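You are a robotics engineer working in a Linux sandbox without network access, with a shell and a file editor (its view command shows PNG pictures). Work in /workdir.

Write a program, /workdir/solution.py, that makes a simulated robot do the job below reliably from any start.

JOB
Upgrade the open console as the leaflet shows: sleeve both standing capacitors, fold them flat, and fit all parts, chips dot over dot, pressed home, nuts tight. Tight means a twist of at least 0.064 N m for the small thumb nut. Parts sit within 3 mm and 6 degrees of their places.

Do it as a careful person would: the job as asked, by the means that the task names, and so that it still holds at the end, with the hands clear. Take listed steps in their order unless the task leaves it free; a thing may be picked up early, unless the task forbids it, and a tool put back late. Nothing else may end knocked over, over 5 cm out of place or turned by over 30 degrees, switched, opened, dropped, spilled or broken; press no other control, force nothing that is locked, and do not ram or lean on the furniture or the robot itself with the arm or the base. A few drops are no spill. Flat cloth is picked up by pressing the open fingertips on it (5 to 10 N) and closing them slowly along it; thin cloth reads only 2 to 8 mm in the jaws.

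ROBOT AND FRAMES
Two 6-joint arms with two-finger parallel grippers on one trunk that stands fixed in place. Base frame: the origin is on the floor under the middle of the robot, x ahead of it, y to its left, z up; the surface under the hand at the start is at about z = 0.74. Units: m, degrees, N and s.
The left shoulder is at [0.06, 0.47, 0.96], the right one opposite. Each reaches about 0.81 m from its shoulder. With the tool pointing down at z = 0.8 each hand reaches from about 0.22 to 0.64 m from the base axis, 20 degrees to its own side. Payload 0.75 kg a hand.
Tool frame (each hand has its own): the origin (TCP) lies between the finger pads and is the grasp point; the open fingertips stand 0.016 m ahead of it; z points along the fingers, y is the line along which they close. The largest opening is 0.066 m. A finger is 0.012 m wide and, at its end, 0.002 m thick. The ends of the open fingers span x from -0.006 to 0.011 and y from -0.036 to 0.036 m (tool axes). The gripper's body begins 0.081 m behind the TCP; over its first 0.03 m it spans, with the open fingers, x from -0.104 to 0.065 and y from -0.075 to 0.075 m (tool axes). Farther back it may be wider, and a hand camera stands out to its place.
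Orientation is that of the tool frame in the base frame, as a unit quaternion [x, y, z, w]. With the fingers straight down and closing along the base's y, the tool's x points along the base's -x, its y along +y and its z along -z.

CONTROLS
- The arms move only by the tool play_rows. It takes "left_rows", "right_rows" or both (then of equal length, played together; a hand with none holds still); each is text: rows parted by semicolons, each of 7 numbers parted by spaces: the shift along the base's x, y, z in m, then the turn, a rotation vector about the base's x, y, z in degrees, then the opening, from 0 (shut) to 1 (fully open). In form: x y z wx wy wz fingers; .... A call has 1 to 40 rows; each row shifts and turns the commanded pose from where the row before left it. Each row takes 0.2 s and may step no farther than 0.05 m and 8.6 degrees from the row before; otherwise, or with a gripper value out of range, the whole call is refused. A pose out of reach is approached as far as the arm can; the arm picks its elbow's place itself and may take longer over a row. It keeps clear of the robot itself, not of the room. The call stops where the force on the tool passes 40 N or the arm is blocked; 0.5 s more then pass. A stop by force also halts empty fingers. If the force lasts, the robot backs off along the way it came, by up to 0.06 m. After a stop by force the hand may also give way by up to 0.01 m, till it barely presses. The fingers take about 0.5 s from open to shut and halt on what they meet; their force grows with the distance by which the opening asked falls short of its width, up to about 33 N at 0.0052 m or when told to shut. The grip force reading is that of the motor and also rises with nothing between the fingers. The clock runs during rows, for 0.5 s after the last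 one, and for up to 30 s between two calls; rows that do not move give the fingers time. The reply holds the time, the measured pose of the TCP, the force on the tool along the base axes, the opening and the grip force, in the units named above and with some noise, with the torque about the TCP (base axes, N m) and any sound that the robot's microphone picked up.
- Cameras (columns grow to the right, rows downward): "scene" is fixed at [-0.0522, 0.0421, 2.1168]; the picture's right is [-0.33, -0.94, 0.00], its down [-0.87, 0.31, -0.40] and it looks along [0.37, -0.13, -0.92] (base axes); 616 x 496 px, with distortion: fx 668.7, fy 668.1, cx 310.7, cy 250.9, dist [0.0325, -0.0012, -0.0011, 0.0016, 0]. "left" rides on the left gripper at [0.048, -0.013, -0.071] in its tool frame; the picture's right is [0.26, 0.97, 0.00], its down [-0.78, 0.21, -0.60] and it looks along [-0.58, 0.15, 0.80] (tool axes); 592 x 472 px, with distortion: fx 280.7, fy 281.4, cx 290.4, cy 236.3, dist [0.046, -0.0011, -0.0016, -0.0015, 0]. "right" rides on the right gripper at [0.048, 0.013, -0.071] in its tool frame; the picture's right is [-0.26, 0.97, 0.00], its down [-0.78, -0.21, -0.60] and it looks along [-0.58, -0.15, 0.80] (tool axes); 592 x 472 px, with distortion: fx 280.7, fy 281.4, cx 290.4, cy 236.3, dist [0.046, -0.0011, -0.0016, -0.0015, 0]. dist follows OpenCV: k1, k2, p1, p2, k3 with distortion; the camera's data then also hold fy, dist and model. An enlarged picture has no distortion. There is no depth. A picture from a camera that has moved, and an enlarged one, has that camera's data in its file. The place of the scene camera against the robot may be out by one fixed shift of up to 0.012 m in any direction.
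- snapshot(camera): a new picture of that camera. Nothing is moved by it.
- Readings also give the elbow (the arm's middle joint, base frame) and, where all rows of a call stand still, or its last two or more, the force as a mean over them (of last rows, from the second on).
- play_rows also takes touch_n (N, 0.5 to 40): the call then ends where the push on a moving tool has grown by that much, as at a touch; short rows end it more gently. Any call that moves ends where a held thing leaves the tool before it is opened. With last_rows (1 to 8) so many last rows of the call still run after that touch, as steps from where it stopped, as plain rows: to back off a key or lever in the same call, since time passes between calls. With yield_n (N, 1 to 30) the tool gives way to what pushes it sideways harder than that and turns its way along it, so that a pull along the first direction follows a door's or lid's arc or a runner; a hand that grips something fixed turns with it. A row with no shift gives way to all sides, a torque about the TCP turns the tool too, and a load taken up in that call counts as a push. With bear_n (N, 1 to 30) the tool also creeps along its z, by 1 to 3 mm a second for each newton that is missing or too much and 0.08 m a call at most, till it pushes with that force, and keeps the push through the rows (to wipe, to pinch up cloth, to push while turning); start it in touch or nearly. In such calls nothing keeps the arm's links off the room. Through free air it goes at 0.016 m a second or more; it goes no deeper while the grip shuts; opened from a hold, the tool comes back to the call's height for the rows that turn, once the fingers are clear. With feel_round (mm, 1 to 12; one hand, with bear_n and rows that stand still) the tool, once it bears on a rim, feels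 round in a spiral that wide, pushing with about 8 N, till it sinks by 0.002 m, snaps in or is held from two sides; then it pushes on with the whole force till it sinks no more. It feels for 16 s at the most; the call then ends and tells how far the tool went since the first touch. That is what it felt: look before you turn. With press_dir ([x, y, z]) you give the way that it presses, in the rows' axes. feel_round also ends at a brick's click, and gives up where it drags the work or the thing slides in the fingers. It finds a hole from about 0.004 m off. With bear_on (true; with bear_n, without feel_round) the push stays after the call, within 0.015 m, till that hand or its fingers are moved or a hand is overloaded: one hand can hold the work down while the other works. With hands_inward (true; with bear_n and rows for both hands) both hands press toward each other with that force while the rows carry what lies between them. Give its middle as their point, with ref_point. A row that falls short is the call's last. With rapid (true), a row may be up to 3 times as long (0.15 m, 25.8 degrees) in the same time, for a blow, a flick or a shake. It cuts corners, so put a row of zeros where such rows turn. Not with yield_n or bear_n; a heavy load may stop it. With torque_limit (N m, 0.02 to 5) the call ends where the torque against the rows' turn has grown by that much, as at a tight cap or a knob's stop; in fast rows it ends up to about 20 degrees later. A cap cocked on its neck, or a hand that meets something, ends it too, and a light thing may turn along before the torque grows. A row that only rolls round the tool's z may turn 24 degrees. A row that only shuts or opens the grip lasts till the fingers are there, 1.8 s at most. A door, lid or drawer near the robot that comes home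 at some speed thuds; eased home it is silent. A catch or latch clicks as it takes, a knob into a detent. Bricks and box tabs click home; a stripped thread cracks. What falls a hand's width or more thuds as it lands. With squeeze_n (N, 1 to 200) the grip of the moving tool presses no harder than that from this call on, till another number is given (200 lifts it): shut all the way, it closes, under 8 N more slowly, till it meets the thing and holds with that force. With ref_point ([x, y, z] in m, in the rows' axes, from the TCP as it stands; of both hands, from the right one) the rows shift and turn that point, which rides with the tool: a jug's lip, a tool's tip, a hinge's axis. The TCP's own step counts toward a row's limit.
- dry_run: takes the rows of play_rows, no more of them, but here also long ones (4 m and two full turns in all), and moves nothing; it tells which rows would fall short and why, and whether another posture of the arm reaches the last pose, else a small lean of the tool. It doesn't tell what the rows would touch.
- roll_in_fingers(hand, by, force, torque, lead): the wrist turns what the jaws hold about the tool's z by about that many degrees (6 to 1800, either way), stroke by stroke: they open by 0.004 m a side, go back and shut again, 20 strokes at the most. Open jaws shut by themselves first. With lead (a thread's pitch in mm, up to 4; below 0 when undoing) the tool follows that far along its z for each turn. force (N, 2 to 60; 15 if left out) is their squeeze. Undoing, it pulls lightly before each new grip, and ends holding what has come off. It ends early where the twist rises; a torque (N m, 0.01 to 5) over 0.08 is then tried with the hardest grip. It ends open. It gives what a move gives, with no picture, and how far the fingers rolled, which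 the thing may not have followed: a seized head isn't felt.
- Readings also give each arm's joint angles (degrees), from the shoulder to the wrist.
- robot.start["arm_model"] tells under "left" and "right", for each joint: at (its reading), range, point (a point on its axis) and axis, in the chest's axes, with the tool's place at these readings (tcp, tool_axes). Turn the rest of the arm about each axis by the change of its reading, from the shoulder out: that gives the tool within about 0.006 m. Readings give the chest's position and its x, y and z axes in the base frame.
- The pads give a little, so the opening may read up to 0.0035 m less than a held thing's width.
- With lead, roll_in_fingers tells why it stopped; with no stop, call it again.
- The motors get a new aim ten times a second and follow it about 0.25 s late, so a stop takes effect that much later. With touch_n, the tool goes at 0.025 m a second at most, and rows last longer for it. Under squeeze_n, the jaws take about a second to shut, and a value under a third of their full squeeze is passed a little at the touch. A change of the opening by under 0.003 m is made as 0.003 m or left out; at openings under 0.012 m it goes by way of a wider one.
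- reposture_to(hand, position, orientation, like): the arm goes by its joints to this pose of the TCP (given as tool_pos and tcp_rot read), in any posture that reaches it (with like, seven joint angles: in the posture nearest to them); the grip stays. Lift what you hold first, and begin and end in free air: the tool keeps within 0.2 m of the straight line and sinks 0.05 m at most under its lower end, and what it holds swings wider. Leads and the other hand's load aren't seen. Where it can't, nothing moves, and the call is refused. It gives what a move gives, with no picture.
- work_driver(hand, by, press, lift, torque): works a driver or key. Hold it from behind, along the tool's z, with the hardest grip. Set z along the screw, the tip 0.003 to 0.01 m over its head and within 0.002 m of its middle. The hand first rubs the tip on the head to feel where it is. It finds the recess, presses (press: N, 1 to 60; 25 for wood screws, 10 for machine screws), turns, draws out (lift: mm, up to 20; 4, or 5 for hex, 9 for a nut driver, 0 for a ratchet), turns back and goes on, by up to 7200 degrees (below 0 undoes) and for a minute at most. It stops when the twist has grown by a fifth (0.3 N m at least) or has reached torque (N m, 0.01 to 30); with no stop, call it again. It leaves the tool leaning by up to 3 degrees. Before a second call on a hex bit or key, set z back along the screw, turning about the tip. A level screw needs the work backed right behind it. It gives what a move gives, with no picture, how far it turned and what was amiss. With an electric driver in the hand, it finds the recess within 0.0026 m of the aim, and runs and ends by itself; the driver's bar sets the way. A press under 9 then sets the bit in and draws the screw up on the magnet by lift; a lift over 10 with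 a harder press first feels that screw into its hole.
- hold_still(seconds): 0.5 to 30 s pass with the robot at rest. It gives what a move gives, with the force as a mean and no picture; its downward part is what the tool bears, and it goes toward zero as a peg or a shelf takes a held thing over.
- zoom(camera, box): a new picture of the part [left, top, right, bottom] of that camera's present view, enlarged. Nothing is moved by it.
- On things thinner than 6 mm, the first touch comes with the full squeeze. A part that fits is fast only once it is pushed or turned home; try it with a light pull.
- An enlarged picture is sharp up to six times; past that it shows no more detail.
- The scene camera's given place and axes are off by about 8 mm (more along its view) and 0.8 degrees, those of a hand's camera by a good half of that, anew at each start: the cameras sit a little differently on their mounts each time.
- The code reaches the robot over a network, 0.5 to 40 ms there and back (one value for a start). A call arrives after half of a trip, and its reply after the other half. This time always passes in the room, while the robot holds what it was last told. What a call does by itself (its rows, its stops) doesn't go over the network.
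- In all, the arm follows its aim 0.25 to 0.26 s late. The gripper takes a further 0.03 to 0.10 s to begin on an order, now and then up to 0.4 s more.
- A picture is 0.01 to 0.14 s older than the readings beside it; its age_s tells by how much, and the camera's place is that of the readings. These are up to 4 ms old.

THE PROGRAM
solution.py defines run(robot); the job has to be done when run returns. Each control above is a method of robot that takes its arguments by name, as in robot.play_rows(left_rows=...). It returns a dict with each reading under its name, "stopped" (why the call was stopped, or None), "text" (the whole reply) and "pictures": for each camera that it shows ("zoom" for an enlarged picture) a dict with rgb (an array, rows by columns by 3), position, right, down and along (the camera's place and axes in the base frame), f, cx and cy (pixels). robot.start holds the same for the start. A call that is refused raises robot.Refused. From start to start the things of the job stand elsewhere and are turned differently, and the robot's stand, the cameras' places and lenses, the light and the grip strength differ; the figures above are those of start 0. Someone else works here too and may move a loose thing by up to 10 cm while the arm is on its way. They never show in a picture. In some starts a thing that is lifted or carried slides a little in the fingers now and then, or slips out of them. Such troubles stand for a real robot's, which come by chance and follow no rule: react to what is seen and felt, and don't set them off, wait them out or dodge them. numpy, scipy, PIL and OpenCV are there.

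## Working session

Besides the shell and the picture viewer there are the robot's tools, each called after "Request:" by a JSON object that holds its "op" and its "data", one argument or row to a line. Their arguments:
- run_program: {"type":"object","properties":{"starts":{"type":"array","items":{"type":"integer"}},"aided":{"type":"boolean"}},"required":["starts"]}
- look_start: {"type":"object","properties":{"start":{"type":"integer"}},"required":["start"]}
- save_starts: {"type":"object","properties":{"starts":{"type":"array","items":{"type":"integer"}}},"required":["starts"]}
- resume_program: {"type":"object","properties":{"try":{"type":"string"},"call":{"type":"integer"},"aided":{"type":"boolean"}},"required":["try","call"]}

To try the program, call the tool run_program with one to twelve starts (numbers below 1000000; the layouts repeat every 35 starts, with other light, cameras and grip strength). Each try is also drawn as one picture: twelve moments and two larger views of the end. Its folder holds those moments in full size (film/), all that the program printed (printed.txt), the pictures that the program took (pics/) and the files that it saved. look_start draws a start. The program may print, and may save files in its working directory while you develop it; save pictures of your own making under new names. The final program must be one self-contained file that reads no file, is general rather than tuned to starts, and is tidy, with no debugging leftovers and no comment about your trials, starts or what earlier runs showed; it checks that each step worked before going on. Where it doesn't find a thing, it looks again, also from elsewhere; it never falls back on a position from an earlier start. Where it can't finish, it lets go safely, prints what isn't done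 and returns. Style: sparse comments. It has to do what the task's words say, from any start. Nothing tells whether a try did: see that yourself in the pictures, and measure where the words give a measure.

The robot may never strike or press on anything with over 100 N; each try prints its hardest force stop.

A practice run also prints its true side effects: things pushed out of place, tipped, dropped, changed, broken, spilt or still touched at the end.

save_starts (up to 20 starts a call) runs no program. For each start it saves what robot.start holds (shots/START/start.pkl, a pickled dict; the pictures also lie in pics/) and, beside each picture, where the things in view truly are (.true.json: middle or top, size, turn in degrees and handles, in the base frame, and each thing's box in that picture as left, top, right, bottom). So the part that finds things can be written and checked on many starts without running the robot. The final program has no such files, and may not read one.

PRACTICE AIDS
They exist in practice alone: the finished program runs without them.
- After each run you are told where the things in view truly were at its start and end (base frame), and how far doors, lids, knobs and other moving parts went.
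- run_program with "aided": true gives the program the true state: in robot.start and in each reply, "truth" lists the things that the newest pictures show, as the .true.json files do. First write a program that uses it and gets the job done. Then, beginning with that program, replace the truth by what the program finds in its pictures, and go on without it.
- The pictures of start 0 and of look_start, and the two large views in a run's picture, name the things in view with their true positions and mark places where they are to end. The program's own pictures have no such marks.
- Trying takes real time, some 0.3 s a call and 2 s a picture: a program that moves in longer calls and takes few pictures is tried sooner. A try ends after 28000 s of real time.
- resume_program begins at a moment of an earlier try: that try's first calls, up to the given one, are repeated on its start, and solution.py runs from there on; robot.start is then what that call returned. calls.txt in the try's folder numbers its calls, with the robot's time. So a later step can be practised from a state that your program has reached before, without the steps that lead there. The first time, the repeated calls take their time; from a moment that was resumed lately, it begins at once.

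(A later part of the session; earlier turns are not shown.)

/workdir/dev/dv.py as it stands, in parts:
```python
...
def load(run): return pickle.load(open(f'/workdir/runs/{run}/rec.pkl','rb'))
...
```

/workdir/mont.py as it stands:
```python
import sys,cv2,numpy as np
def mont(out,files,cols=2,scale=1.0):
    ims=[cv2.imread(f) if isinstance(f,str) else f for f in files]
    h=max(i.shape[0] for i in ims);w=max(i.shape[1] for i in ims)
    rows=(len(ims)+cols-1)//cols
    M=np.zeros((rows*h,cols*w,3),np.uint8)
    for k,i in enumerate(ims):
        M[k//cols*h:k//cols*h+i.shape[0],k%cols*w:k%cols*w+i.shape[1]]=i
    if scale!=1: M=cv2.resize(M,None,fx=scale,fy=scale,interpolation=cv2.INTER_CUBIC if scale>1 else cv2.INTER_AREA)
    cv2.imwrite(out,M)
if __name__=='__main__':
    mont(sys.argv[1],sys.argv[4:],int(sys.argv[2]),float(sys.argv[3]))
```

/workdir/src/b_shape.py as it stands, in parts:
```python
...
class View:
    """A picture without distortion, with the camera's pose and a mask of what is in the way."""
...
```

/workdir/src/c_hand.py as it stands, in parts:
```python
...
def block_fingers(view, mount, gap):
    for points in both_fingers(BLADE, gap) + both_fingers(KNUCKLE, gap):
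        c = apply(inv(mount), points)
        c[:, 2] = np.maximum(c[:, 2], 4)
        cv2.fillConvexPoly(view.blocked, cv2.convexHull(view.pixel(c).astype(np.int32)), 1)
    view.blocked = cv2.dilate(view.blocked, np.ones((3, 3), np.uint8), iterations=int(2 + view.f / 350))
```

```bash
cd /workdir && cat >> dev/dv.py <<'E'
def stream(path):
    out=[];f=open(path,'rb')
    while True:
        try: out.append(pickle.load(f))
        except EOFError: return out
def replies(run): return stream(f'/workdir/runs/{run}/replies.pkl')
def views(run): return stream(f'/workdir/runs/{run}/views.pkl')
def view_of(run,d):
    from c_hand import block_fingers
    rgb=cv2.imread(f"/workdir/runs/{run}/pics/{d['n']:03d}_zoom.png")[...,::-1]
    v=View(dict(rgb=np.ascontiguousarray(rgb),f=d['f'],cx=d['cx'],cy=d['cy']),d['cam']);block_fingers(v,d['mount'],d['gap']);v.n=d['n'];return v
E
cat > dev/t4.py <<'E'
from dv import *
for s in (1,6,9):
    R=replies(f'007_start{s}')
    for n,name,kw,r in R[-4:]:
        if 'right_tool_pos' in r: print(s,n,name,r['t'],r['right_tool_pos'],r['right_joint angles'],r['right_elbow'],len(kw.get('right_rows','').split(';')))
E
python3 dev/t4.py; cat runs/007_start7/log.txt | grep -v desc; grep -v desc runs/007_start5/log.txt; ls runs/007_start1/film
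```

```text
1 60 play_rows 128.5 [0.483, -0.4932, 0.8284] [-0.9, 36.3, 0.0, 83.5, -4.8, 78.6, -19.9] [0.286, -0.4739, 1.166] 29
1 61 hold_still 129.5 [0.4829, -0.4932, 0.8285] [-0.9, 36.3, 0.0, 83.5, -4.8, 78.6, -19.9] [0.286, -0.4739, 1.166] 1
1 63 play_rows 135.1 [0.4328, -0.4701, 0.8199] [-14.3, 26.9, 0.0, 107.2, 31.1, 63.6, -77.4] [0.2429, -0.5171, 1.2009] 40
6 58 play_rows 128.7 [0.4764, -0.4891, 0.8143] [0.7, 36.8, 0.0, 85.9, -7.3, 76.2, -35.6] [0.2881, -0.4671, 1.1639] 34
6 59 hold_still 129.8 [0.4762, -0.4892, 0.8144] [0.7, 36.8, 0.0, 86.0, -7.3, 76.2, -35.6] [0.2869, -0.4669, 1.165] 1
6 61 play_rows 136.9 [0.4436, -0.5181, 0.8519] [-28.9, 22.4, 0.0, 115.9, 55.1, 60.9, -110.6] [0.208, -0.5521, 1.2151] 37
9 59 play_rows 127.2 [0.3857, -0.453, 0.8123] [9.3, 22.5, 0.0, 113.0, -11.8, 61.6, -22.3] [0.2269, -0.443, 1.2151] 31
9 60 hold_still 128.2 [0.3856, -0.4531, 0.8123] [9.3, 22.4, 0.0, 113.0, -11.8, 61.6, -22.3] [0.2269, -0.443, 1.2151] 1
9 62 play_rows 135.8 [0.3232, -0.4677, 0.8091] [-24.8, 14.5, 0.0, 137.6, 46.6, 50.9, -107.7] [0.18, -0.526, 1.236] 40
[8 8s] mount True [ 42.31   4.29 -67.93]
[14 12s] mount False [ 49.46 -13.35 -71.08]
[17 21s] find [np.float64(0.285753461283727), np.float64(0.28800889802853336), np.float64(0.7334879123696396), np.float64(0.735430924693962)] 1654.09
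[20 31s] cal 0.74 1687.18 [ 3.5   1.49 -2.65  0.54 -1.51 -1.15]
[23 38s] cal 0.83 973.93 [-0.9   1.32  1.14  0.16  0.21  0.25]
[26 47s] cal 0.77 1139.57 [-0.49 -0.06  0.24 -0.3   0.06 -0.1 ]
[29 53s] cal 0.83 925.23 [-0.26  0.11 -0.1  -0.27  0.08  0.06]
[34 76s] cal 0.81 912.87 [-0.47 -0.34  0.35 -0.18  0.18 -0.01]
[37 82s] cal 0.83 984.11 [ 0.23 -0.2   0.1  -0.16 -0.05  0.06]
[37 82s] calibrated right [ 0.14  0.28 -0.19 -2.32  0.55  3.  ] [ 0.   0.   0.3 -0.   0.   0. ] [477.96 -54.63 745.    -0.    -0.    -1.58]
[182 405s] find [np.float64(0.28260743754247836), np.float64(0.27710748731037865), np.float64(0.669568794940395), np.float64(0.6692770140133935)] 1690.5
[185 415s] cal 0.34 1714.51 [-16.53   7.94  -0.29   1.89   0.76   4.41]
[188 420s] cal 0.28 1613.54 [-8.57 10.27 -5.33  1.62 -1.64  4.  ]
[191 430s] cal 0.21 1070.74 [ 2.88  3.85 -6.04  8.25  1.71 -3.45]
[194 433s] cal 0.27 1061.97 [ 0.65 -0.36 -4.81 -5.09 -2.41  0.08]
[197 436s] cal 0.28 1057.26 [ 1.68  0.82 -3.47 -2.38 -2.08  0.1 ]
[200 439s] cal 0.26 1078.81 [ 0.81 -0.02 -4.83 -4.3  -2.89  0.2 ]
[203 442s] cal 0.26 1039.03 [ 1.37  0.69 -3.13 -2.73 -2.45  0.19]
[206 445s] cal 0.26 1051.1 [ 1.42  0.48 -3.22 -2.6  -2.37  0.09]
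[209 448s] cal 0.26 1072.61 [ 0.75 -0.21 -4.57 -4.26 -2.59  0.13]
[212 451s] cal 0.27 1069.53 [ 1.27  0.16 -2.38 -3.36 -3.32  0.19]
[215 454s] cal 0.26 1072.84 [ 0.94  0.57 -2.45 -3.76 -3.62  0.28]
[218 457s] cal 0.28 1000.68 [ 1.62  0.84 -2.53 -2.37 -2.23  0.13]
[221 460s] cal 0.26 1079.78 [ 0.81 -0.46 -3.89 -4.65 -3.46  0.15]
[224 463s] cal 0.26 1083.1 [ 0.82 -0.36 -3.03 -4.59 -4.    0.24]
[8 8s] mount True [ 50.03  12.77 -74.04]
[14 12s] mount True [ 47.6  -15.44 -72.79]
[17 21s] find [np.float64(0.26007891774642794), np.float64(0.22625354599754147), np.float64(0.6162355542215061), np.float64(0.616610136648218)] 1642.32
[20 30s] cal 0.66 1826.22 [-0.5   1.26 -0.71  0.32 -0.9  -0.5 ]
[24 41s] cal 0.72 1001.21 [-1.35 -1.03 -0.1  -0.33  0.06  0.04]
[28 52s] cal 0.78 772.91 [-0.85 -0.03  0.64 -0.06  0.41  0.12]
[31 58s] cal 0.78 935.71 [-0.4   0.41  0.43 -0.08  0.27 -0.03]
[35 74s] cal 0.75 1396.23 [ 0.48  0.11 -0.24 -0.13 -0.16  0.03]
[39 88s] cal 0.75 997.64 [-0.14  0.43  0.27  0.07  0.09 -0.06]
[39 88s] calibrated right [ 0.17  0.16  0.14 -3.9  -0.1   1.15] [ 0.    0.   -0.79 -0.   -0.   -0.  ] [479.95 -57.15 745.    -0.    -0.    -1.59]
[184 419s] find [np.float64(0.32552985824692393), np.float64(0.2790487860680972), np.float64(0.7144599829738194), np.float64(0.715328379808992)] 1693.64
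[187 429s] cal 0.68 1761.87 [ 0.71 -1.23  0.85 -0.07 -0.5  -0.41]
[191 440s] cal 0.69 1516.42 [-0.13  0.53 -0.02 -0.01  0.01  0.09]
[194 447s] cal 0.78 1021.32 [ 0.34  0.74  0.34  0.08 -0.07 -0.1 ]
[198 459s] cal 0.71 1523.62 [-0.65 -0.41 -0.13 -0.25  0.17 -0.02]
[201 465s] cal 0.77 1480.47 [-0.11 -0.29  0.   -0.1   0.06 -0.05]
[205 479s] cal 0.83 838.62 [ 0.09  0.01 -0.16 -0.19 -0.12 -0.02]
[205 479s] calibrated left [-0.02  0.25 -0.19  1.3   1.48  0.61] [ 7.38  2.94  0.08  0.    0.   -0.03] [479.95 -57.15 745.    -0.    -0.    -1.59]
00_0s.png
01_11s.png
02_20s.png
03_39s.png
04_45s.png
05_63s.png
06_73s.png
07_90s.png
08_96s.png
09_111s.png
10_121s.png
11_135s.png
```

```bash
cd /workdir && python3 mont.py tmp/a.png 3 1 runs/007_start1/film/11* runs/007_start6/film/11* runs/007_start9/film/11*; grep desc runs/007_start5/log.txt | head -30
```

```text
[136 335s] desc 22 [-3.6  -4.86  1.27] [-1.66  1.12 -0.73] [ 0.11  1.5   0.66  0.5  -1.5  -1.5 ]
[137 336s] desc 20 [-1.25 -1.44  2.17] [-1.15  0.94 -0.41] [ 0.12  1.5   0.31  0.51 -1.5  -1.5 ]
[138 337s] desc 12 [ 0.03 -0.07  4.15] [-0.99  0.8  -0.42] [ 0.11  1.5   0.22  0.5  -1.5  -1.5 ]
[139 338s] desc 7 [1.01 1.1  4.82] [-0.75  0.59 -0.34] [ 0.09  1.5   0.34  0.48 -1.5  -1.5 ]
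[140 338s] desc 4 [-0.36  0.25  3.62] [-0.76  0.58 -0.21] [ 0.03  1.5   0.22  0.46 -1.5  -1.5 ]
[141 339s] desc 2 [-0.46 -0.12  2.34] [-0.97  0.82 -0.22] [-0.01  1.5   0.09  0.46 -1.5  -1.5 ]
[142 340s] desc 1 [0.58 0.89 3.81] [-0.76  0.71 -0.26] [-0.05  1.5   0.16  0.43 -1.5  -1.5 ]
[143 341s] desc 0 [1.61 0.67 4.11] [-0.76  0.54 -0.31] [-0.01  1.5   0.33  0.44 -1.5  -1.5 ]
[144 342s] desc 0 [-0.16 -0.62  1.88] [-0.93  0.8  -0.44] [ 0.02  1.5   0.2   0.44 -1.5  -1.5 ]
[145 343s] desc 0 [1.44 0.86 3.64] [-0.71  0.53 -0.44] [ 0.03  1.5   0.38  0.43 -1.5  -1.5 ]
[148 357s] desc 22 [0.35 0.62 5.88] [ 0.61 -0.24 -0.03] [ 0.44  1.5   0.13 -0.18 -1.5  -1.09]
[149 358s] desc 20 [-0.13  0.46  5.75] [ 0.43 -0.17  0.04] [ 0.4   1.5  -0.05 -0.21 -1.5  -1.09]
[150 360s] desc 12 [1.74 2.1  7.25] [ 0.53 -0.82 -0.03] [ 0.35  1.5   0.1  -0.22 -1.5  -1.1 ]
[151 361s] desc 7 [0.47 0.9  5.44] [ 0.29 -0.51  0.16] [ 0.3   1.5   0.03 -0.21 -1.5  -1.09]
[152 362s] desc 4 [-0.21  0.13  5.35] [-0.03 -0.21  0.15] [ 0.26  1.5  -0.2  -0.19 -1.5  -1.07]
[153 362s] desc 2 [2.82 1.91 6.9 ] [ 0.3 -0.6 -0.1] [ 0.29  1.5   0.07 -0.18 -1.5  -1.08]
[154 363s] desc 1 [0.86 0.31 4.73] [ 0.19 -0.44 -0.14] [ 0.32  1.5   0.   -0.16 -1.5  -1.1 ]
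[155 364s] desc 0 [0.74 0.2  5.53] [ 0.18 -0.43 -0.14] [ 0.36  1.5  -0.13 -0.15 -1.5  -1.11]
[156 365s] desc 0 [1.09 1.71 6.1 ] [ 0.54 -0.44 -0.14] [ 0.31  1.5  -0.07 -0.2  -1.5  -1.14]
[157 366s] desc 0 [1.47 2.04 5.98] [ 0.66 -0.54 -0.19] [ 0.26  1.5   0.07 -0.26 -1.49 -1.17]
[159 373s] desc 22 [-0.37 -0.93  4.95] [-0.45 -0.47 -0.14] [ 0.03  1.5   0.19  0.41 -1.5  -1.31]
[160 374s] desc 20 [1.05 1.24 5.76] [-0.13 -0.45 -0.32] [-0.01  1.5   0.26  0.41 -1.5  -1.36]
[161 375s] desc 12 [0.07 0.12 5.01] [-0.13 -0.29 -0.29] [-0.02  1.5   0.09  0.42 -1.5  -1.4 ]
[162 376s] desc 7 [0.11 0.45 5.73] [-0.19 -0.26 -0.25] [-0.05  1.5  -0.07  0.42 -1.5  -1.44]
[163 377s] desc 4 [0.58 0.6  6.04] [-0.21 -0.3  -0.23] [-0.07  1.5  -0.17  0.43 -1.5  -1.48]
[164 378s] desc 2 [2.94 1.54 6.57] [ 0.16 -0.71 -0.33] [-0.02  1.5   0.12  0.46 -1.49 -1.5 ]
[165 379s] desc 1 [1.69 0.49 6.03] [ 0.02 -0.55 -0.32] [ 0.05  1.5   0.14  0.5  -1.5  -1.5 ]
[166 380s] desc 0 [1.33 0.23 5.7 ] [-0.07 -0.43 -0.32] [ 0.11  1.5   0.1   0.53 -1.5  -1.5 ]
[167 381s] desc 0 [1.53 1.26 5.37] [ 0.12 -0.58 -0.19] [ 0.1   1.5   0.2   0.54 -1.5  -1.5 ]
[168 382s] desc 0 [-0.4   0.02  3.36] [-0.09 -0.31 -0.17] [ 0.07  1.5  -0.01  0.54 -1.5  -1.5 ]
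```

View /workdir/tmp/a.png

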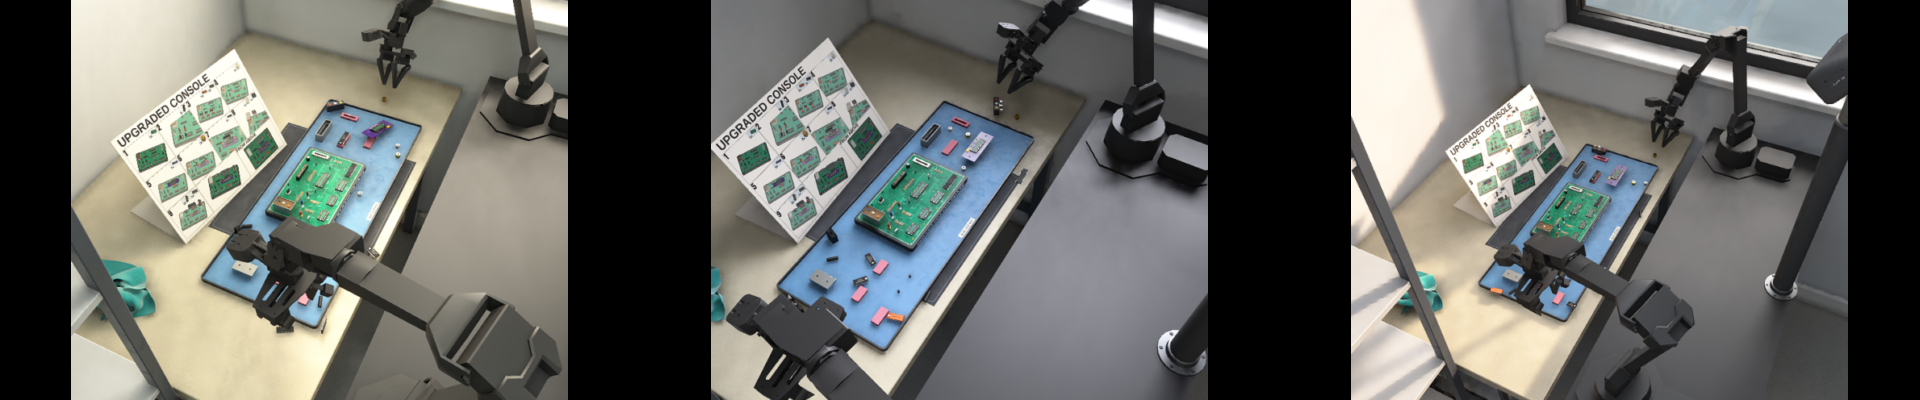

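```bash
cd /workdir; ls -la . src dev; wc -l src/*.py dev/*.py
```

```text
.:
total 48
drwxr-xr-x  9 agent agent 4096 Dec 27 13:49 .
drwxr-xr-x 22 root  root  4096 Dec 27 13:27 ..
drwxr-xr-x  3 agent agent 4096 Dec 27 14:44 dev
-rw-r--r--  1 agent agent  614 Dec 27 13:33 mont.py
drwxr-xr-x  2 agent agent 4096 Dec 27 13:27 pics
drwxr-xr-x 26 agent agent 4096 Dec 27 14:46 runs
drwxr-xr-x 22 agent agent 4096 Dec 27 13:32 shots
-rw-r--r--  1 agent agent 2320 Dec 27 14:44 solution.py
drwxr-xr-x  3 agent agent 4096 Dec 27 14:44 src
drwxr-xr-x  3 agent agent 4096 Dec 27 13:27 start0
drwxr-xr-x  2 agent agent 4096 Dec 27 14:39 tmp

dev:
total 92
drwxr-xr-x 3 agent agent 4096 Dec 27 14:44 .
drwxr-xr-x 9 agent agent 4096 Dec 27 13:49 ..
drwxr-xr-x 2 agent agent 4096 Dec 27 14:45 __pycache__
-rw-r--r-- 1 agent agent 2582 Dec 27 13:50 ba.py
-rw-r--r-- 1 agent agent 2870 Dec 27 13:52 board0.py
-rw-r--r-- 1 agent agent 2299 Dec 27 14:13 cal1.py
-rw-r--r-- 1 agent agent 3092 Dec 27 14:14 cal2.py
-rw-r--r-- 1 agent agent 1109 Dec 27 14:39 coll.py
-rw-r--r-- 1 agent agent 1808 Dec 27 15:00 dv.py
-rw-r--r-- 1 agent agent 1517 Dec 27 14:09 fing.py
-rw-r--r-- 1 agent agent 2745 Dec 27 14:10 fing2.py
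-rw-r--r-- 1 agent agent 4973 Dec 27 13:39 k0.py
-rw-r--r-- 1 agent agent  739 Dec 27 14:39 look.py
-rw-r--r-- 1 agent agent  869 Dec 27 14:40 mos.py
-rw-r--r-- 1 agent agent  622 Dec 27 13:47 sfm.py
-rw-r--r-- 1 agent agent  345 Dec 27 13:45 show.py
-rw-r--r-- 1 agent agent 2265 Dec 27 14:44 spy.py
-rw-r--r-- 1 agent agent 1236 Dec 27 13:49 t1.py
-rw-r--r-- 1 agent agent 1271 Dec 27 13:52 t2.py
-rw-r--r-- 1 agent agent  636 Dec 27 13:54 t3.py
-rw-r--r-- 1 agent agent  255 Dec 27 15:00 t4.py
-rw-r--r-- 1 agent agent  697 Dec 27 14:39 t5.py

src:
total 64
drwxr-xr-x 3 agent agent  4096 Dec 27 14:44 .
drwxr-xr-x 9 agent agent  4096 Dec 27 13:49 ..
drwxr-xr-x 2 agent agent  4096 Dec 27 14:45 __pycache__
-rw-r--r-- 1 agent agent  1403 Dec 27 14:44 a_base.py
-rw-r--r-- 1 agent agent 12287 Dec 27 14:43 b_shape.py
-rw-r--r-- 1 agent agent  1917 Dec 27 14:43 c_hand.py
-rw-r--r-- 1 agent agent  3217 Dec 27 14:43 c_models.py
-rw-r--r-- 1 agent agent 12146 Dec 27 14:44 d_arm.py
-rw-r--r-- 1 agent agent  6121 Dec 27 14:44 e_room.py
-rw-r--r-- 1 agent agent  5389 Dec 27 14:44 f_bench.py
   73 src/a_base.py
  254 src/b_shape.py
   39 src/c_hand.py
   53 src/c_models.py
  257 src/d_arm.py
  135 src/e_room.py
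  111 src/f_bench.py
   48 dev/ba.py
   40 dev/board0.py
   47 dev/cal1.py
   55 dev/cal2.py
   21 dev/coll.py
   35 dev/dv.py
   30 dev/fing.py
   60 dev/fing2.py
   94 dev/k0.py
   12 dev/look.py
   17 dev/mos.py
   12 dev/sfm.py
    8 dev/show.py
   40 dev/spy.py
   29 dev/t1.py
   23 dev/t2.py
   12 dev/t3.py
    5 dev/t4.py
   15 dev/t5.py
 1525 total
```

```bash
cd /workdir; cat src/a_base.py src/b_shape.py
```

```text
import cv2
import numpy as np
from scipy.spatial.transform import Rotation
import spy  #dev

cv2.setNumThreads(1)

# Lengths are in millimetres and angles in radians; only the robot's controls use metres and degrees.
DEG = np.pi / 180
EX, EY, EZ = np.eye(3)


def rot(axis, angle=1.0):
    return cv2.Rodrigues(np.asarray(axis, float) * angle)[0]


def rotvec(R):
    return Rotation.from_matrix(R).as_rotvec()


def pose(R=None, p=(0, 0, 0)):
    M = np.eye(4)
    M[:3, 3] = p
    if R is not None:
        M[:3, :3] = R
    return M


def shift(*p):
    return pose(None, np.ravel(p))


def inv(M):
    return pose(M[:3, :3].T, -M[:3, :3].T @ M[:3, 3])


def apply(M, P):
    return np.asarray(P) @ M[:3, :3].T + M[:3, 3]


def twist(x):
    return pose(rot(x[3:]), x[:3])


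def untwist(M):
    return np.r_[M[:3, 3], rotvec(M[:3, :3])]


def norm(v):
    return np.linalg.norm(v, axis=-1)


def unit(v):
    return v / (norm(v)[..., None] + 1e-12)


def angle(a, b):
    return np.arccos(np.clip(np.sum(unit(a) * unit(b), -1), -1, 1))


def swing(a, b):
    """The shortest turn that takes direction a to direction b."""
    return rot(unit(np.cross(a, b)), angle(a, b))


def apart(A, B):
    d = untwist(inv(A) @ B)
    return norm(d[:3]), norm(d[3:])


def blend(A, B, s):
    turn = rot(rotvec(B[:3, :3] @ A[:3, :3].T), s)
    return pose(turn @ A[:3, :3], A[:3, 3] + s * (B[:3, 3] - A[:3, 3]))
from a_base import *


# ---------------------------------------------------------------- shapes and pictures

class Piece:
    """A box or a cylinder; with no thickness along its axis, a marking on a face.

    tone is +1 where it is brighter than what lies round it, -1 where darker and 0 where either.
    """

    def __init__(self, lo, hi, tone=0, paint=None, axis=2, round_=False, facing=1, weight=1.0, corner=0.0):
        self.lo, self.hi = np.array(lo, float), np.array(hi, float)
        self.tone, self.paint, self.axis, self.round = tone, paint, axis, round_
        self.facing, self.weight, self.corner = facing, weight, corner
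        self.flat = self.hi[axis] - self.lo[axis] < 1e-6


def box(x, y, z, *args, **kw):
    spans = [s if np.ndim(s) else (-s / 2, s / 2) for s in (x, y, z)]
    return Piece([s[0] for s in spans], [s[1] for s in spans], *args, **kw)


def span(middle, size):
    return middle - size / 2, middle + size / 2


def rod(a, b, diameter, ends, *args, axis=2, **kw):
    spans = [span(a, diameter), span(b, diameter)]
    spans.insert(axis, ends if np.ndim(ends) else (ends, ends))
    return box(*spans, *args, axis=axis, round_=True, **kw)


class Shape:
    """Points along the edges of a set of pieces, and which of them an eye sees."""

    def __init__(self, pieces, step=1.5):
        self.pieces, self.step = pieces, step
        rows = []
        for k, p in enumerate(pieces):
            if p.weight:
                rows += [np.r_[row, k] for row in (self._rims(p) if p.round else self._borders(p))]
        rows = np.array(rows)
        self.point, self.along, self.face_a, self.face_b = (rows[:, i:i + 3] for i in (0, 3, 6, 9))
        self.owner = rows[:, 12].astype(int)
        self.tone = np.array([p.tone for p in pieces])
        self.weight = np.array([p.weight for p in pieces])
        self.flat = np.array([p.flat for p in pieces])
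        self.size = np.array([np.sort(p.hi - p.lo)[1] for p in pieces])
        self.solids = [p for p in pieces if not p.flat]
        self.lo = np.min([p.lo for p in pieces], 0)
        self.hi = np.max([p.hi for p in pieces], 0)

    def _borders(self, p):
        E = np.eye(3)
        for i in range(3):
            j, k = (i + 1) % 3, (i + 2) % 3
            if j == p.axis:
                j, k = k, j
            margin = p.corner if i != p.axis else 0
            length = p.hi[i] - p.lo[i] - 2 * margin
            if length < 0.5:
                continue
            n = int(np.clip(length / self.step, 1, 40))
            for sj in (-1, 1):
                for sk in ((p.facing,) if p.flat else (-1, 1)):
                    at = (p.lo + p.hi) / 2 + (sj * E[j] + sk * E[k]) * (p.hi - p.lo) / 2
                    if i == p.axis:
                        at -= (sj * E[j] + sk * E[k]) * p.corner * 0.2
                    for s in (np.arange(n) + 0.5) / n - 0.5:
                        yield np.r_[at + s * length * E[i], E[i], sk * E[k], sj * E[j]]

    def _rims(self, p):
        E = np.eye(3)
        i, j, k = p.axis, (p.axis + 1) % 3, (p.axis + 2) % 3
        radius = (p.hi[j] - p.lo[j]) / 2
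        n = 4 * int(np.clip(np.ceil(1.6 * radius / self.step), 1, 10))
        for si in ((p.facing,) if p.flat else (-1, 1)):
            for a in (np.arange(n) + 0.5) * 2 * np.pi / n:
                out = np.cos(a) * E[j] + np.sin(a) * E[k]
                at = (p.lo + p.hi) / 2 + si * E[i] * (p.hi - p.lo) / 2 + radius * out
                yield np.r_[at, np.cross(E[i], out), si * E[i], out]

    def hides(self, eye, points, margin=0.0):
        """Which of the points lie behind a solid piece, seen from the eye."""
        hidden = np.zeros(len(points), bool)
        ray = eye - points
        ray[np.abs(ray) < 1e-6] = 1e-6
        start = 0.25 / norm(ray)
        for p in self.solids:
            grow = margin - 0.04
            a, b = (p.lo - grow - points) / ray, (p.hi + grow - points) / ray
            near, far = np.minimum(a, b), np.maximum(a, b)
            enter = np.maximum(np.maximum(near[:, 0], near[:, 1]), np.maximum(near[:, 2], start))
            leave = np.minimum(np.minimum(far[:, 0], far[:, 1]), np.minimum(far[:, 2], 1))
            hit = enter < leave
            if p.round and hit.any():
                across = [i for i in range(3) if i != p.axis]
                o, d = (points[hit] - (p.lo + p.hi) / 2)[:, across], ray[hit][:, across]
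                t = np.clip(-np.sum(o * d, 1) / np.sum(d * d, 1), enter[hit], leave[hit])
                hit[hit] = norm(o + t[:, None] * d) < (p.hi - p.lo)[across[0]] / 2 + grow
            hidden |= hit
        return hidden

    def edges(self, eye, keep=None):
        """Seen edge points: place, direction, way out of the piece, tone, weight, size and piece."""
        ray = unit(eye - self.point)
        a, b = np.sum(ray * self.face_a, 1), np.sum(ray * self.face_b, 1)
        flat = self.flat[self.owner]
        seen = np.where(flat, a > 0.2, np.maximum(a, b) > 0.02)
        crease = ~flat & (np.minimum(a, b) > 0.02)
        out = np.where((flat | (a > b))[:, None], self.face_b, self.face_a)
        parts = [(self.point[seen], self.along[seen], out[seen], crease[seen], self.owner[seen])]
        for k, p in enumerate(self.pieces):
            if p.round and not p.flat and p.weight:
                axis, middle = np.eye(3)[p.axis], (p.lo + p.hi) / 2
                length, radius = (p.hi - p.lo) @ axis, (p.hi - p.lo)[p.axis - 1] / 2
                to_eye = (eye - middle) * (1 - axis)
                c = radius / (norm(to_eye) + 1e-9)
                if c < 0.9:
                    n = max(1, int(length / self.step))
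                    run = ((np.arange(n) + 0.5) / n - 0.5)[:, None] * length * axis + middle
                    for side in (-1, 1):
                        o = c * unit(to_eye) + side * np.sqrt(1 - c * c) * np.cross(axis, unit(to_eye))
                        parts.append((run + radius * o, np.tile(axis, (n, 1)), np.tile(o, (n, 1)),
                                      np.zeros(n, bool), np.full(n, k)))
        P, along, out, crease, owner = (np.concatenate(c) for c in zip(*parts))
        use = np.arange(len(P)) if keep is None else np.flatnonzero(keep(P))
        use = use[~self.hides(eye, P[use])]
        crease, owner = crease[use], owner[use]
        return (P[use], along[use], out[use], np.where(crease, 0, self.tone[owner]),
                self.weight[owner] * np.where(crease, 0.35, 1), self.size[owner], owner)


class View:
    """A picture without distortion, with the camera's pose and a mask of what is in the way."""

    def __init__(self, picture, camera):
        self.rgb = np.asarray(picture['rgb'])
        self.f, self.middle = picture['f'], np.array([picture['cx'], picture['cy']])
        self.camera = camera
        self.blocked = np.zeros(self.rgb.shape[:2], np.uint8)
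        self._soft = {}

    def soft(self, sigma):
        sigma = 2 ** (round(2 * np.log2(max(sigma, 0.7))) / 2)
        if sigma not in self._soft:
            self._soft[sigma] = cv2.GaussianBlur(self.rgb.astype(np.float32), (0, 0), sigma)
        return self._soft[sigma]

    def pixel(self, c):
        return c[..., :2] / np.maximum(c[..., 2:], 1.0) * self.f + self.middle

    def project(self, P):
        return self.pixel(apply(inv(self.camera), P))

    def rays(self, u):
        flat = (np.asarray(u, float) - self.middle) / self.f
        return np.concatenate([flat, np.ones_like(flat[..., :1])], -1) @ self.camera[:3, :3].T

    def on_level(self, u, z):
        d, eye = self.rays(u), self.camera[:3, 3]
        return eye + d * (z - eye[2]) / np.minimum(d[..., 2:], -0.05)

    def free(self, u, border=3):
        h, w = self.blocked.shape
        x, y = u[..., 0], u[..., 1]
        inside = (x > border) & (x < w - 1 - border) & (y > border) & (y < h - 1 - border)
        return inside & (self.blocked[np.clip(y, 0, h - 1).astype(int), np.clip(x, 0, w - 1).astype(int)] == 0)


def sample(image, u):
    u = u.astype(np.float32)
    return cv2.remap(image, u[..., 0], u[..., 1], cv2.INTER_LINEAR, borderMode=cv2.BORDER_REPLICATE)


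def project_edges(view, local, P, along, out):
    """Pixels of edge points and their outward normals in the picture; local is the shape's pose in the camera."""
    c = apply(local, P)
    u = view.pixel(c)
    t = unit(view.pixel(c + 0.1 * along @ local[:3, :3].T) - u)
    n = np.c_[t[:, 1], -t[:, 0]]
    n *= np.where(np.sum((view.pixel(c + 0.1 * out @ local[:3, :3].T) - u) * n, 1) < 0, -1, 1)[:, None]
    return c, u, n


def find_steps(view, u, n, tone, stride, reach=6):
    """Offsets along n, in pixels, and strengths of the three clearest steps in colour near each point."""
    d = np.arange(-reach - 2, reach + 3) * stride
    line = u[:, None] + d[None, :, None] * n[:, None]
    aside = 1.3 * stride * np.c_[n[:, 1], -n[:, 0]][:, None]
    image = view.soft(0.7 * stride)
    v = (sample(image, line) + sample(image, line + aside) + sample(image, line - aside)) / 3
    g = v[:, :-2] - v[:, 2:]
    size = np.sqrt(np.mean(g * g, 2))
    mean = (v[:, :-2] + v[:, 2:]) / 2
    contrast = np.sqrt(np.mean((g / (0.7 * mean + 0.3 * mean.mean(2, keepdims=True) + 14)) ** 2, 2))[:, 1:-1]
    contrast *= np.where(g[:, 1:-1].sum(2) * tone[:, None] < 0, 0.2, 1)
    a, b, c = size[:, :-2], size[:, 1:-1], size[:, 2:]
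    strength = np.where((b >= a) & (b > c), contrast ** 2 / (contrast ** 2 + 0.09 ** 2), 0)
    offset = d[2:-2] + stride * 0.5 * (a - c) / np.minimum(a - 2 * b + c, -1e-6)
    rank = np.argsort(-strength * (1 + contrast), 1)[:, :3]
    return np.take_along_axis(offset, rank, 1), np.take_along_axis(strength, rank, 1)


class Fit:
    def __init__(self, M, score=0.0, seen=0.0, info=None):
        self.pose, self.score, self.seen = M, score, seen
        self.info = np.zeros((6, 6)) if info is None else info


def stiffness(mm, degrees):
    """Information matrix of a pose that is known to so many mm and degrees."""
    return np.diag(1 / np.r_[np.broadcast_to(mm, 3), np.broadcast_to(degrees, 3) * DEG] ** 2)


def fit_edges(shape, view, M, reach, prior=None, anchor=None, finest=1.0, screens=()):
    """Moves the pose M until the shape's edges lie on the picture's, searching within reach pixels at first.

    prior (in the shape's axes) holds the pose near anchor. screens are (shape, pose) that may hide it.
    """
    anchor = M if anchor is None else anchor
    prior = stiffness(30, 30) if prior is None else prior
    to_camera = inv(view.camera)
    strides = [max(reach / 6, finest)]
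    while strides[-1] > finest:
        strides.append(max(strides[-1] / 1.8, finest))
    result = Fit(M)
    for stride in [strides[0]] + strides + [finest]:
        local = to_camera @ M
        P, along, out, tone, weight, size, owner = shape.edges(
            inv(local)[:3, 3], lambda P: view.free(view.pixel(apply(local, P))))
        c, u, n = project_edges(view, local, P, along, out)
        use = size * view.f / c[:, 2] > (2.5 * stride if stride > finest else 1.0)
        for other, place in screens:
            use &= ~other.hides(apply(inv(place), view.camera[:3, 3]), apply(inv(place) @ M, P), 0.5)
        if use.sum() < 8:
            return Fit(M)
        P, tone, weight, c, u, n, owner = (v[use] for v in (P, tone, weight, c, u, n, owner))
        offset, strength = find_steps(view, u, n, tone, stride)
        pull = np.c_[n, -np.sum(n * c[:, :2], 1) / c[:, 2]] * view.f / c[:, 2:] @ local[:3, :3]
        J = np.c_[pull, np.cross(P, pull)]
        off_anchor, x = untwist(inv(anchor) @ M), np.zeros(6)
        for sigma in np.array([3.5, 2.5, 1.7, 1.2, 0.9]) * stride:
            w = strength * np.exp(-0.5 * ((offset - (J @ x)[:, None]) / sigma) ** 2)
            total = w.sum(1) + 1e-9
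            trust = weight * total / (total + 0.15) / (3 * stride) ** 2
            info = J.T * trust @ J
            x = np.linalg.solve(info + prior, J.T @ (trust * np.sum(w * offset, 1) / total) - prior @ off_anchor)
        M = M @ twist(x)
        support = np.max(strength * np.exp(-0.5 * ((offset - (J @ x)[:, None]) / (1.2 * stride)) ** 2), 1)
        result = Fit(M, weight @ support / weight.sum(), weight.sum(), info)
        result.points = P, u, n, support, weight, owner, np.sum(w * offset, 1) / total, trust, J  #dev
    return result
```

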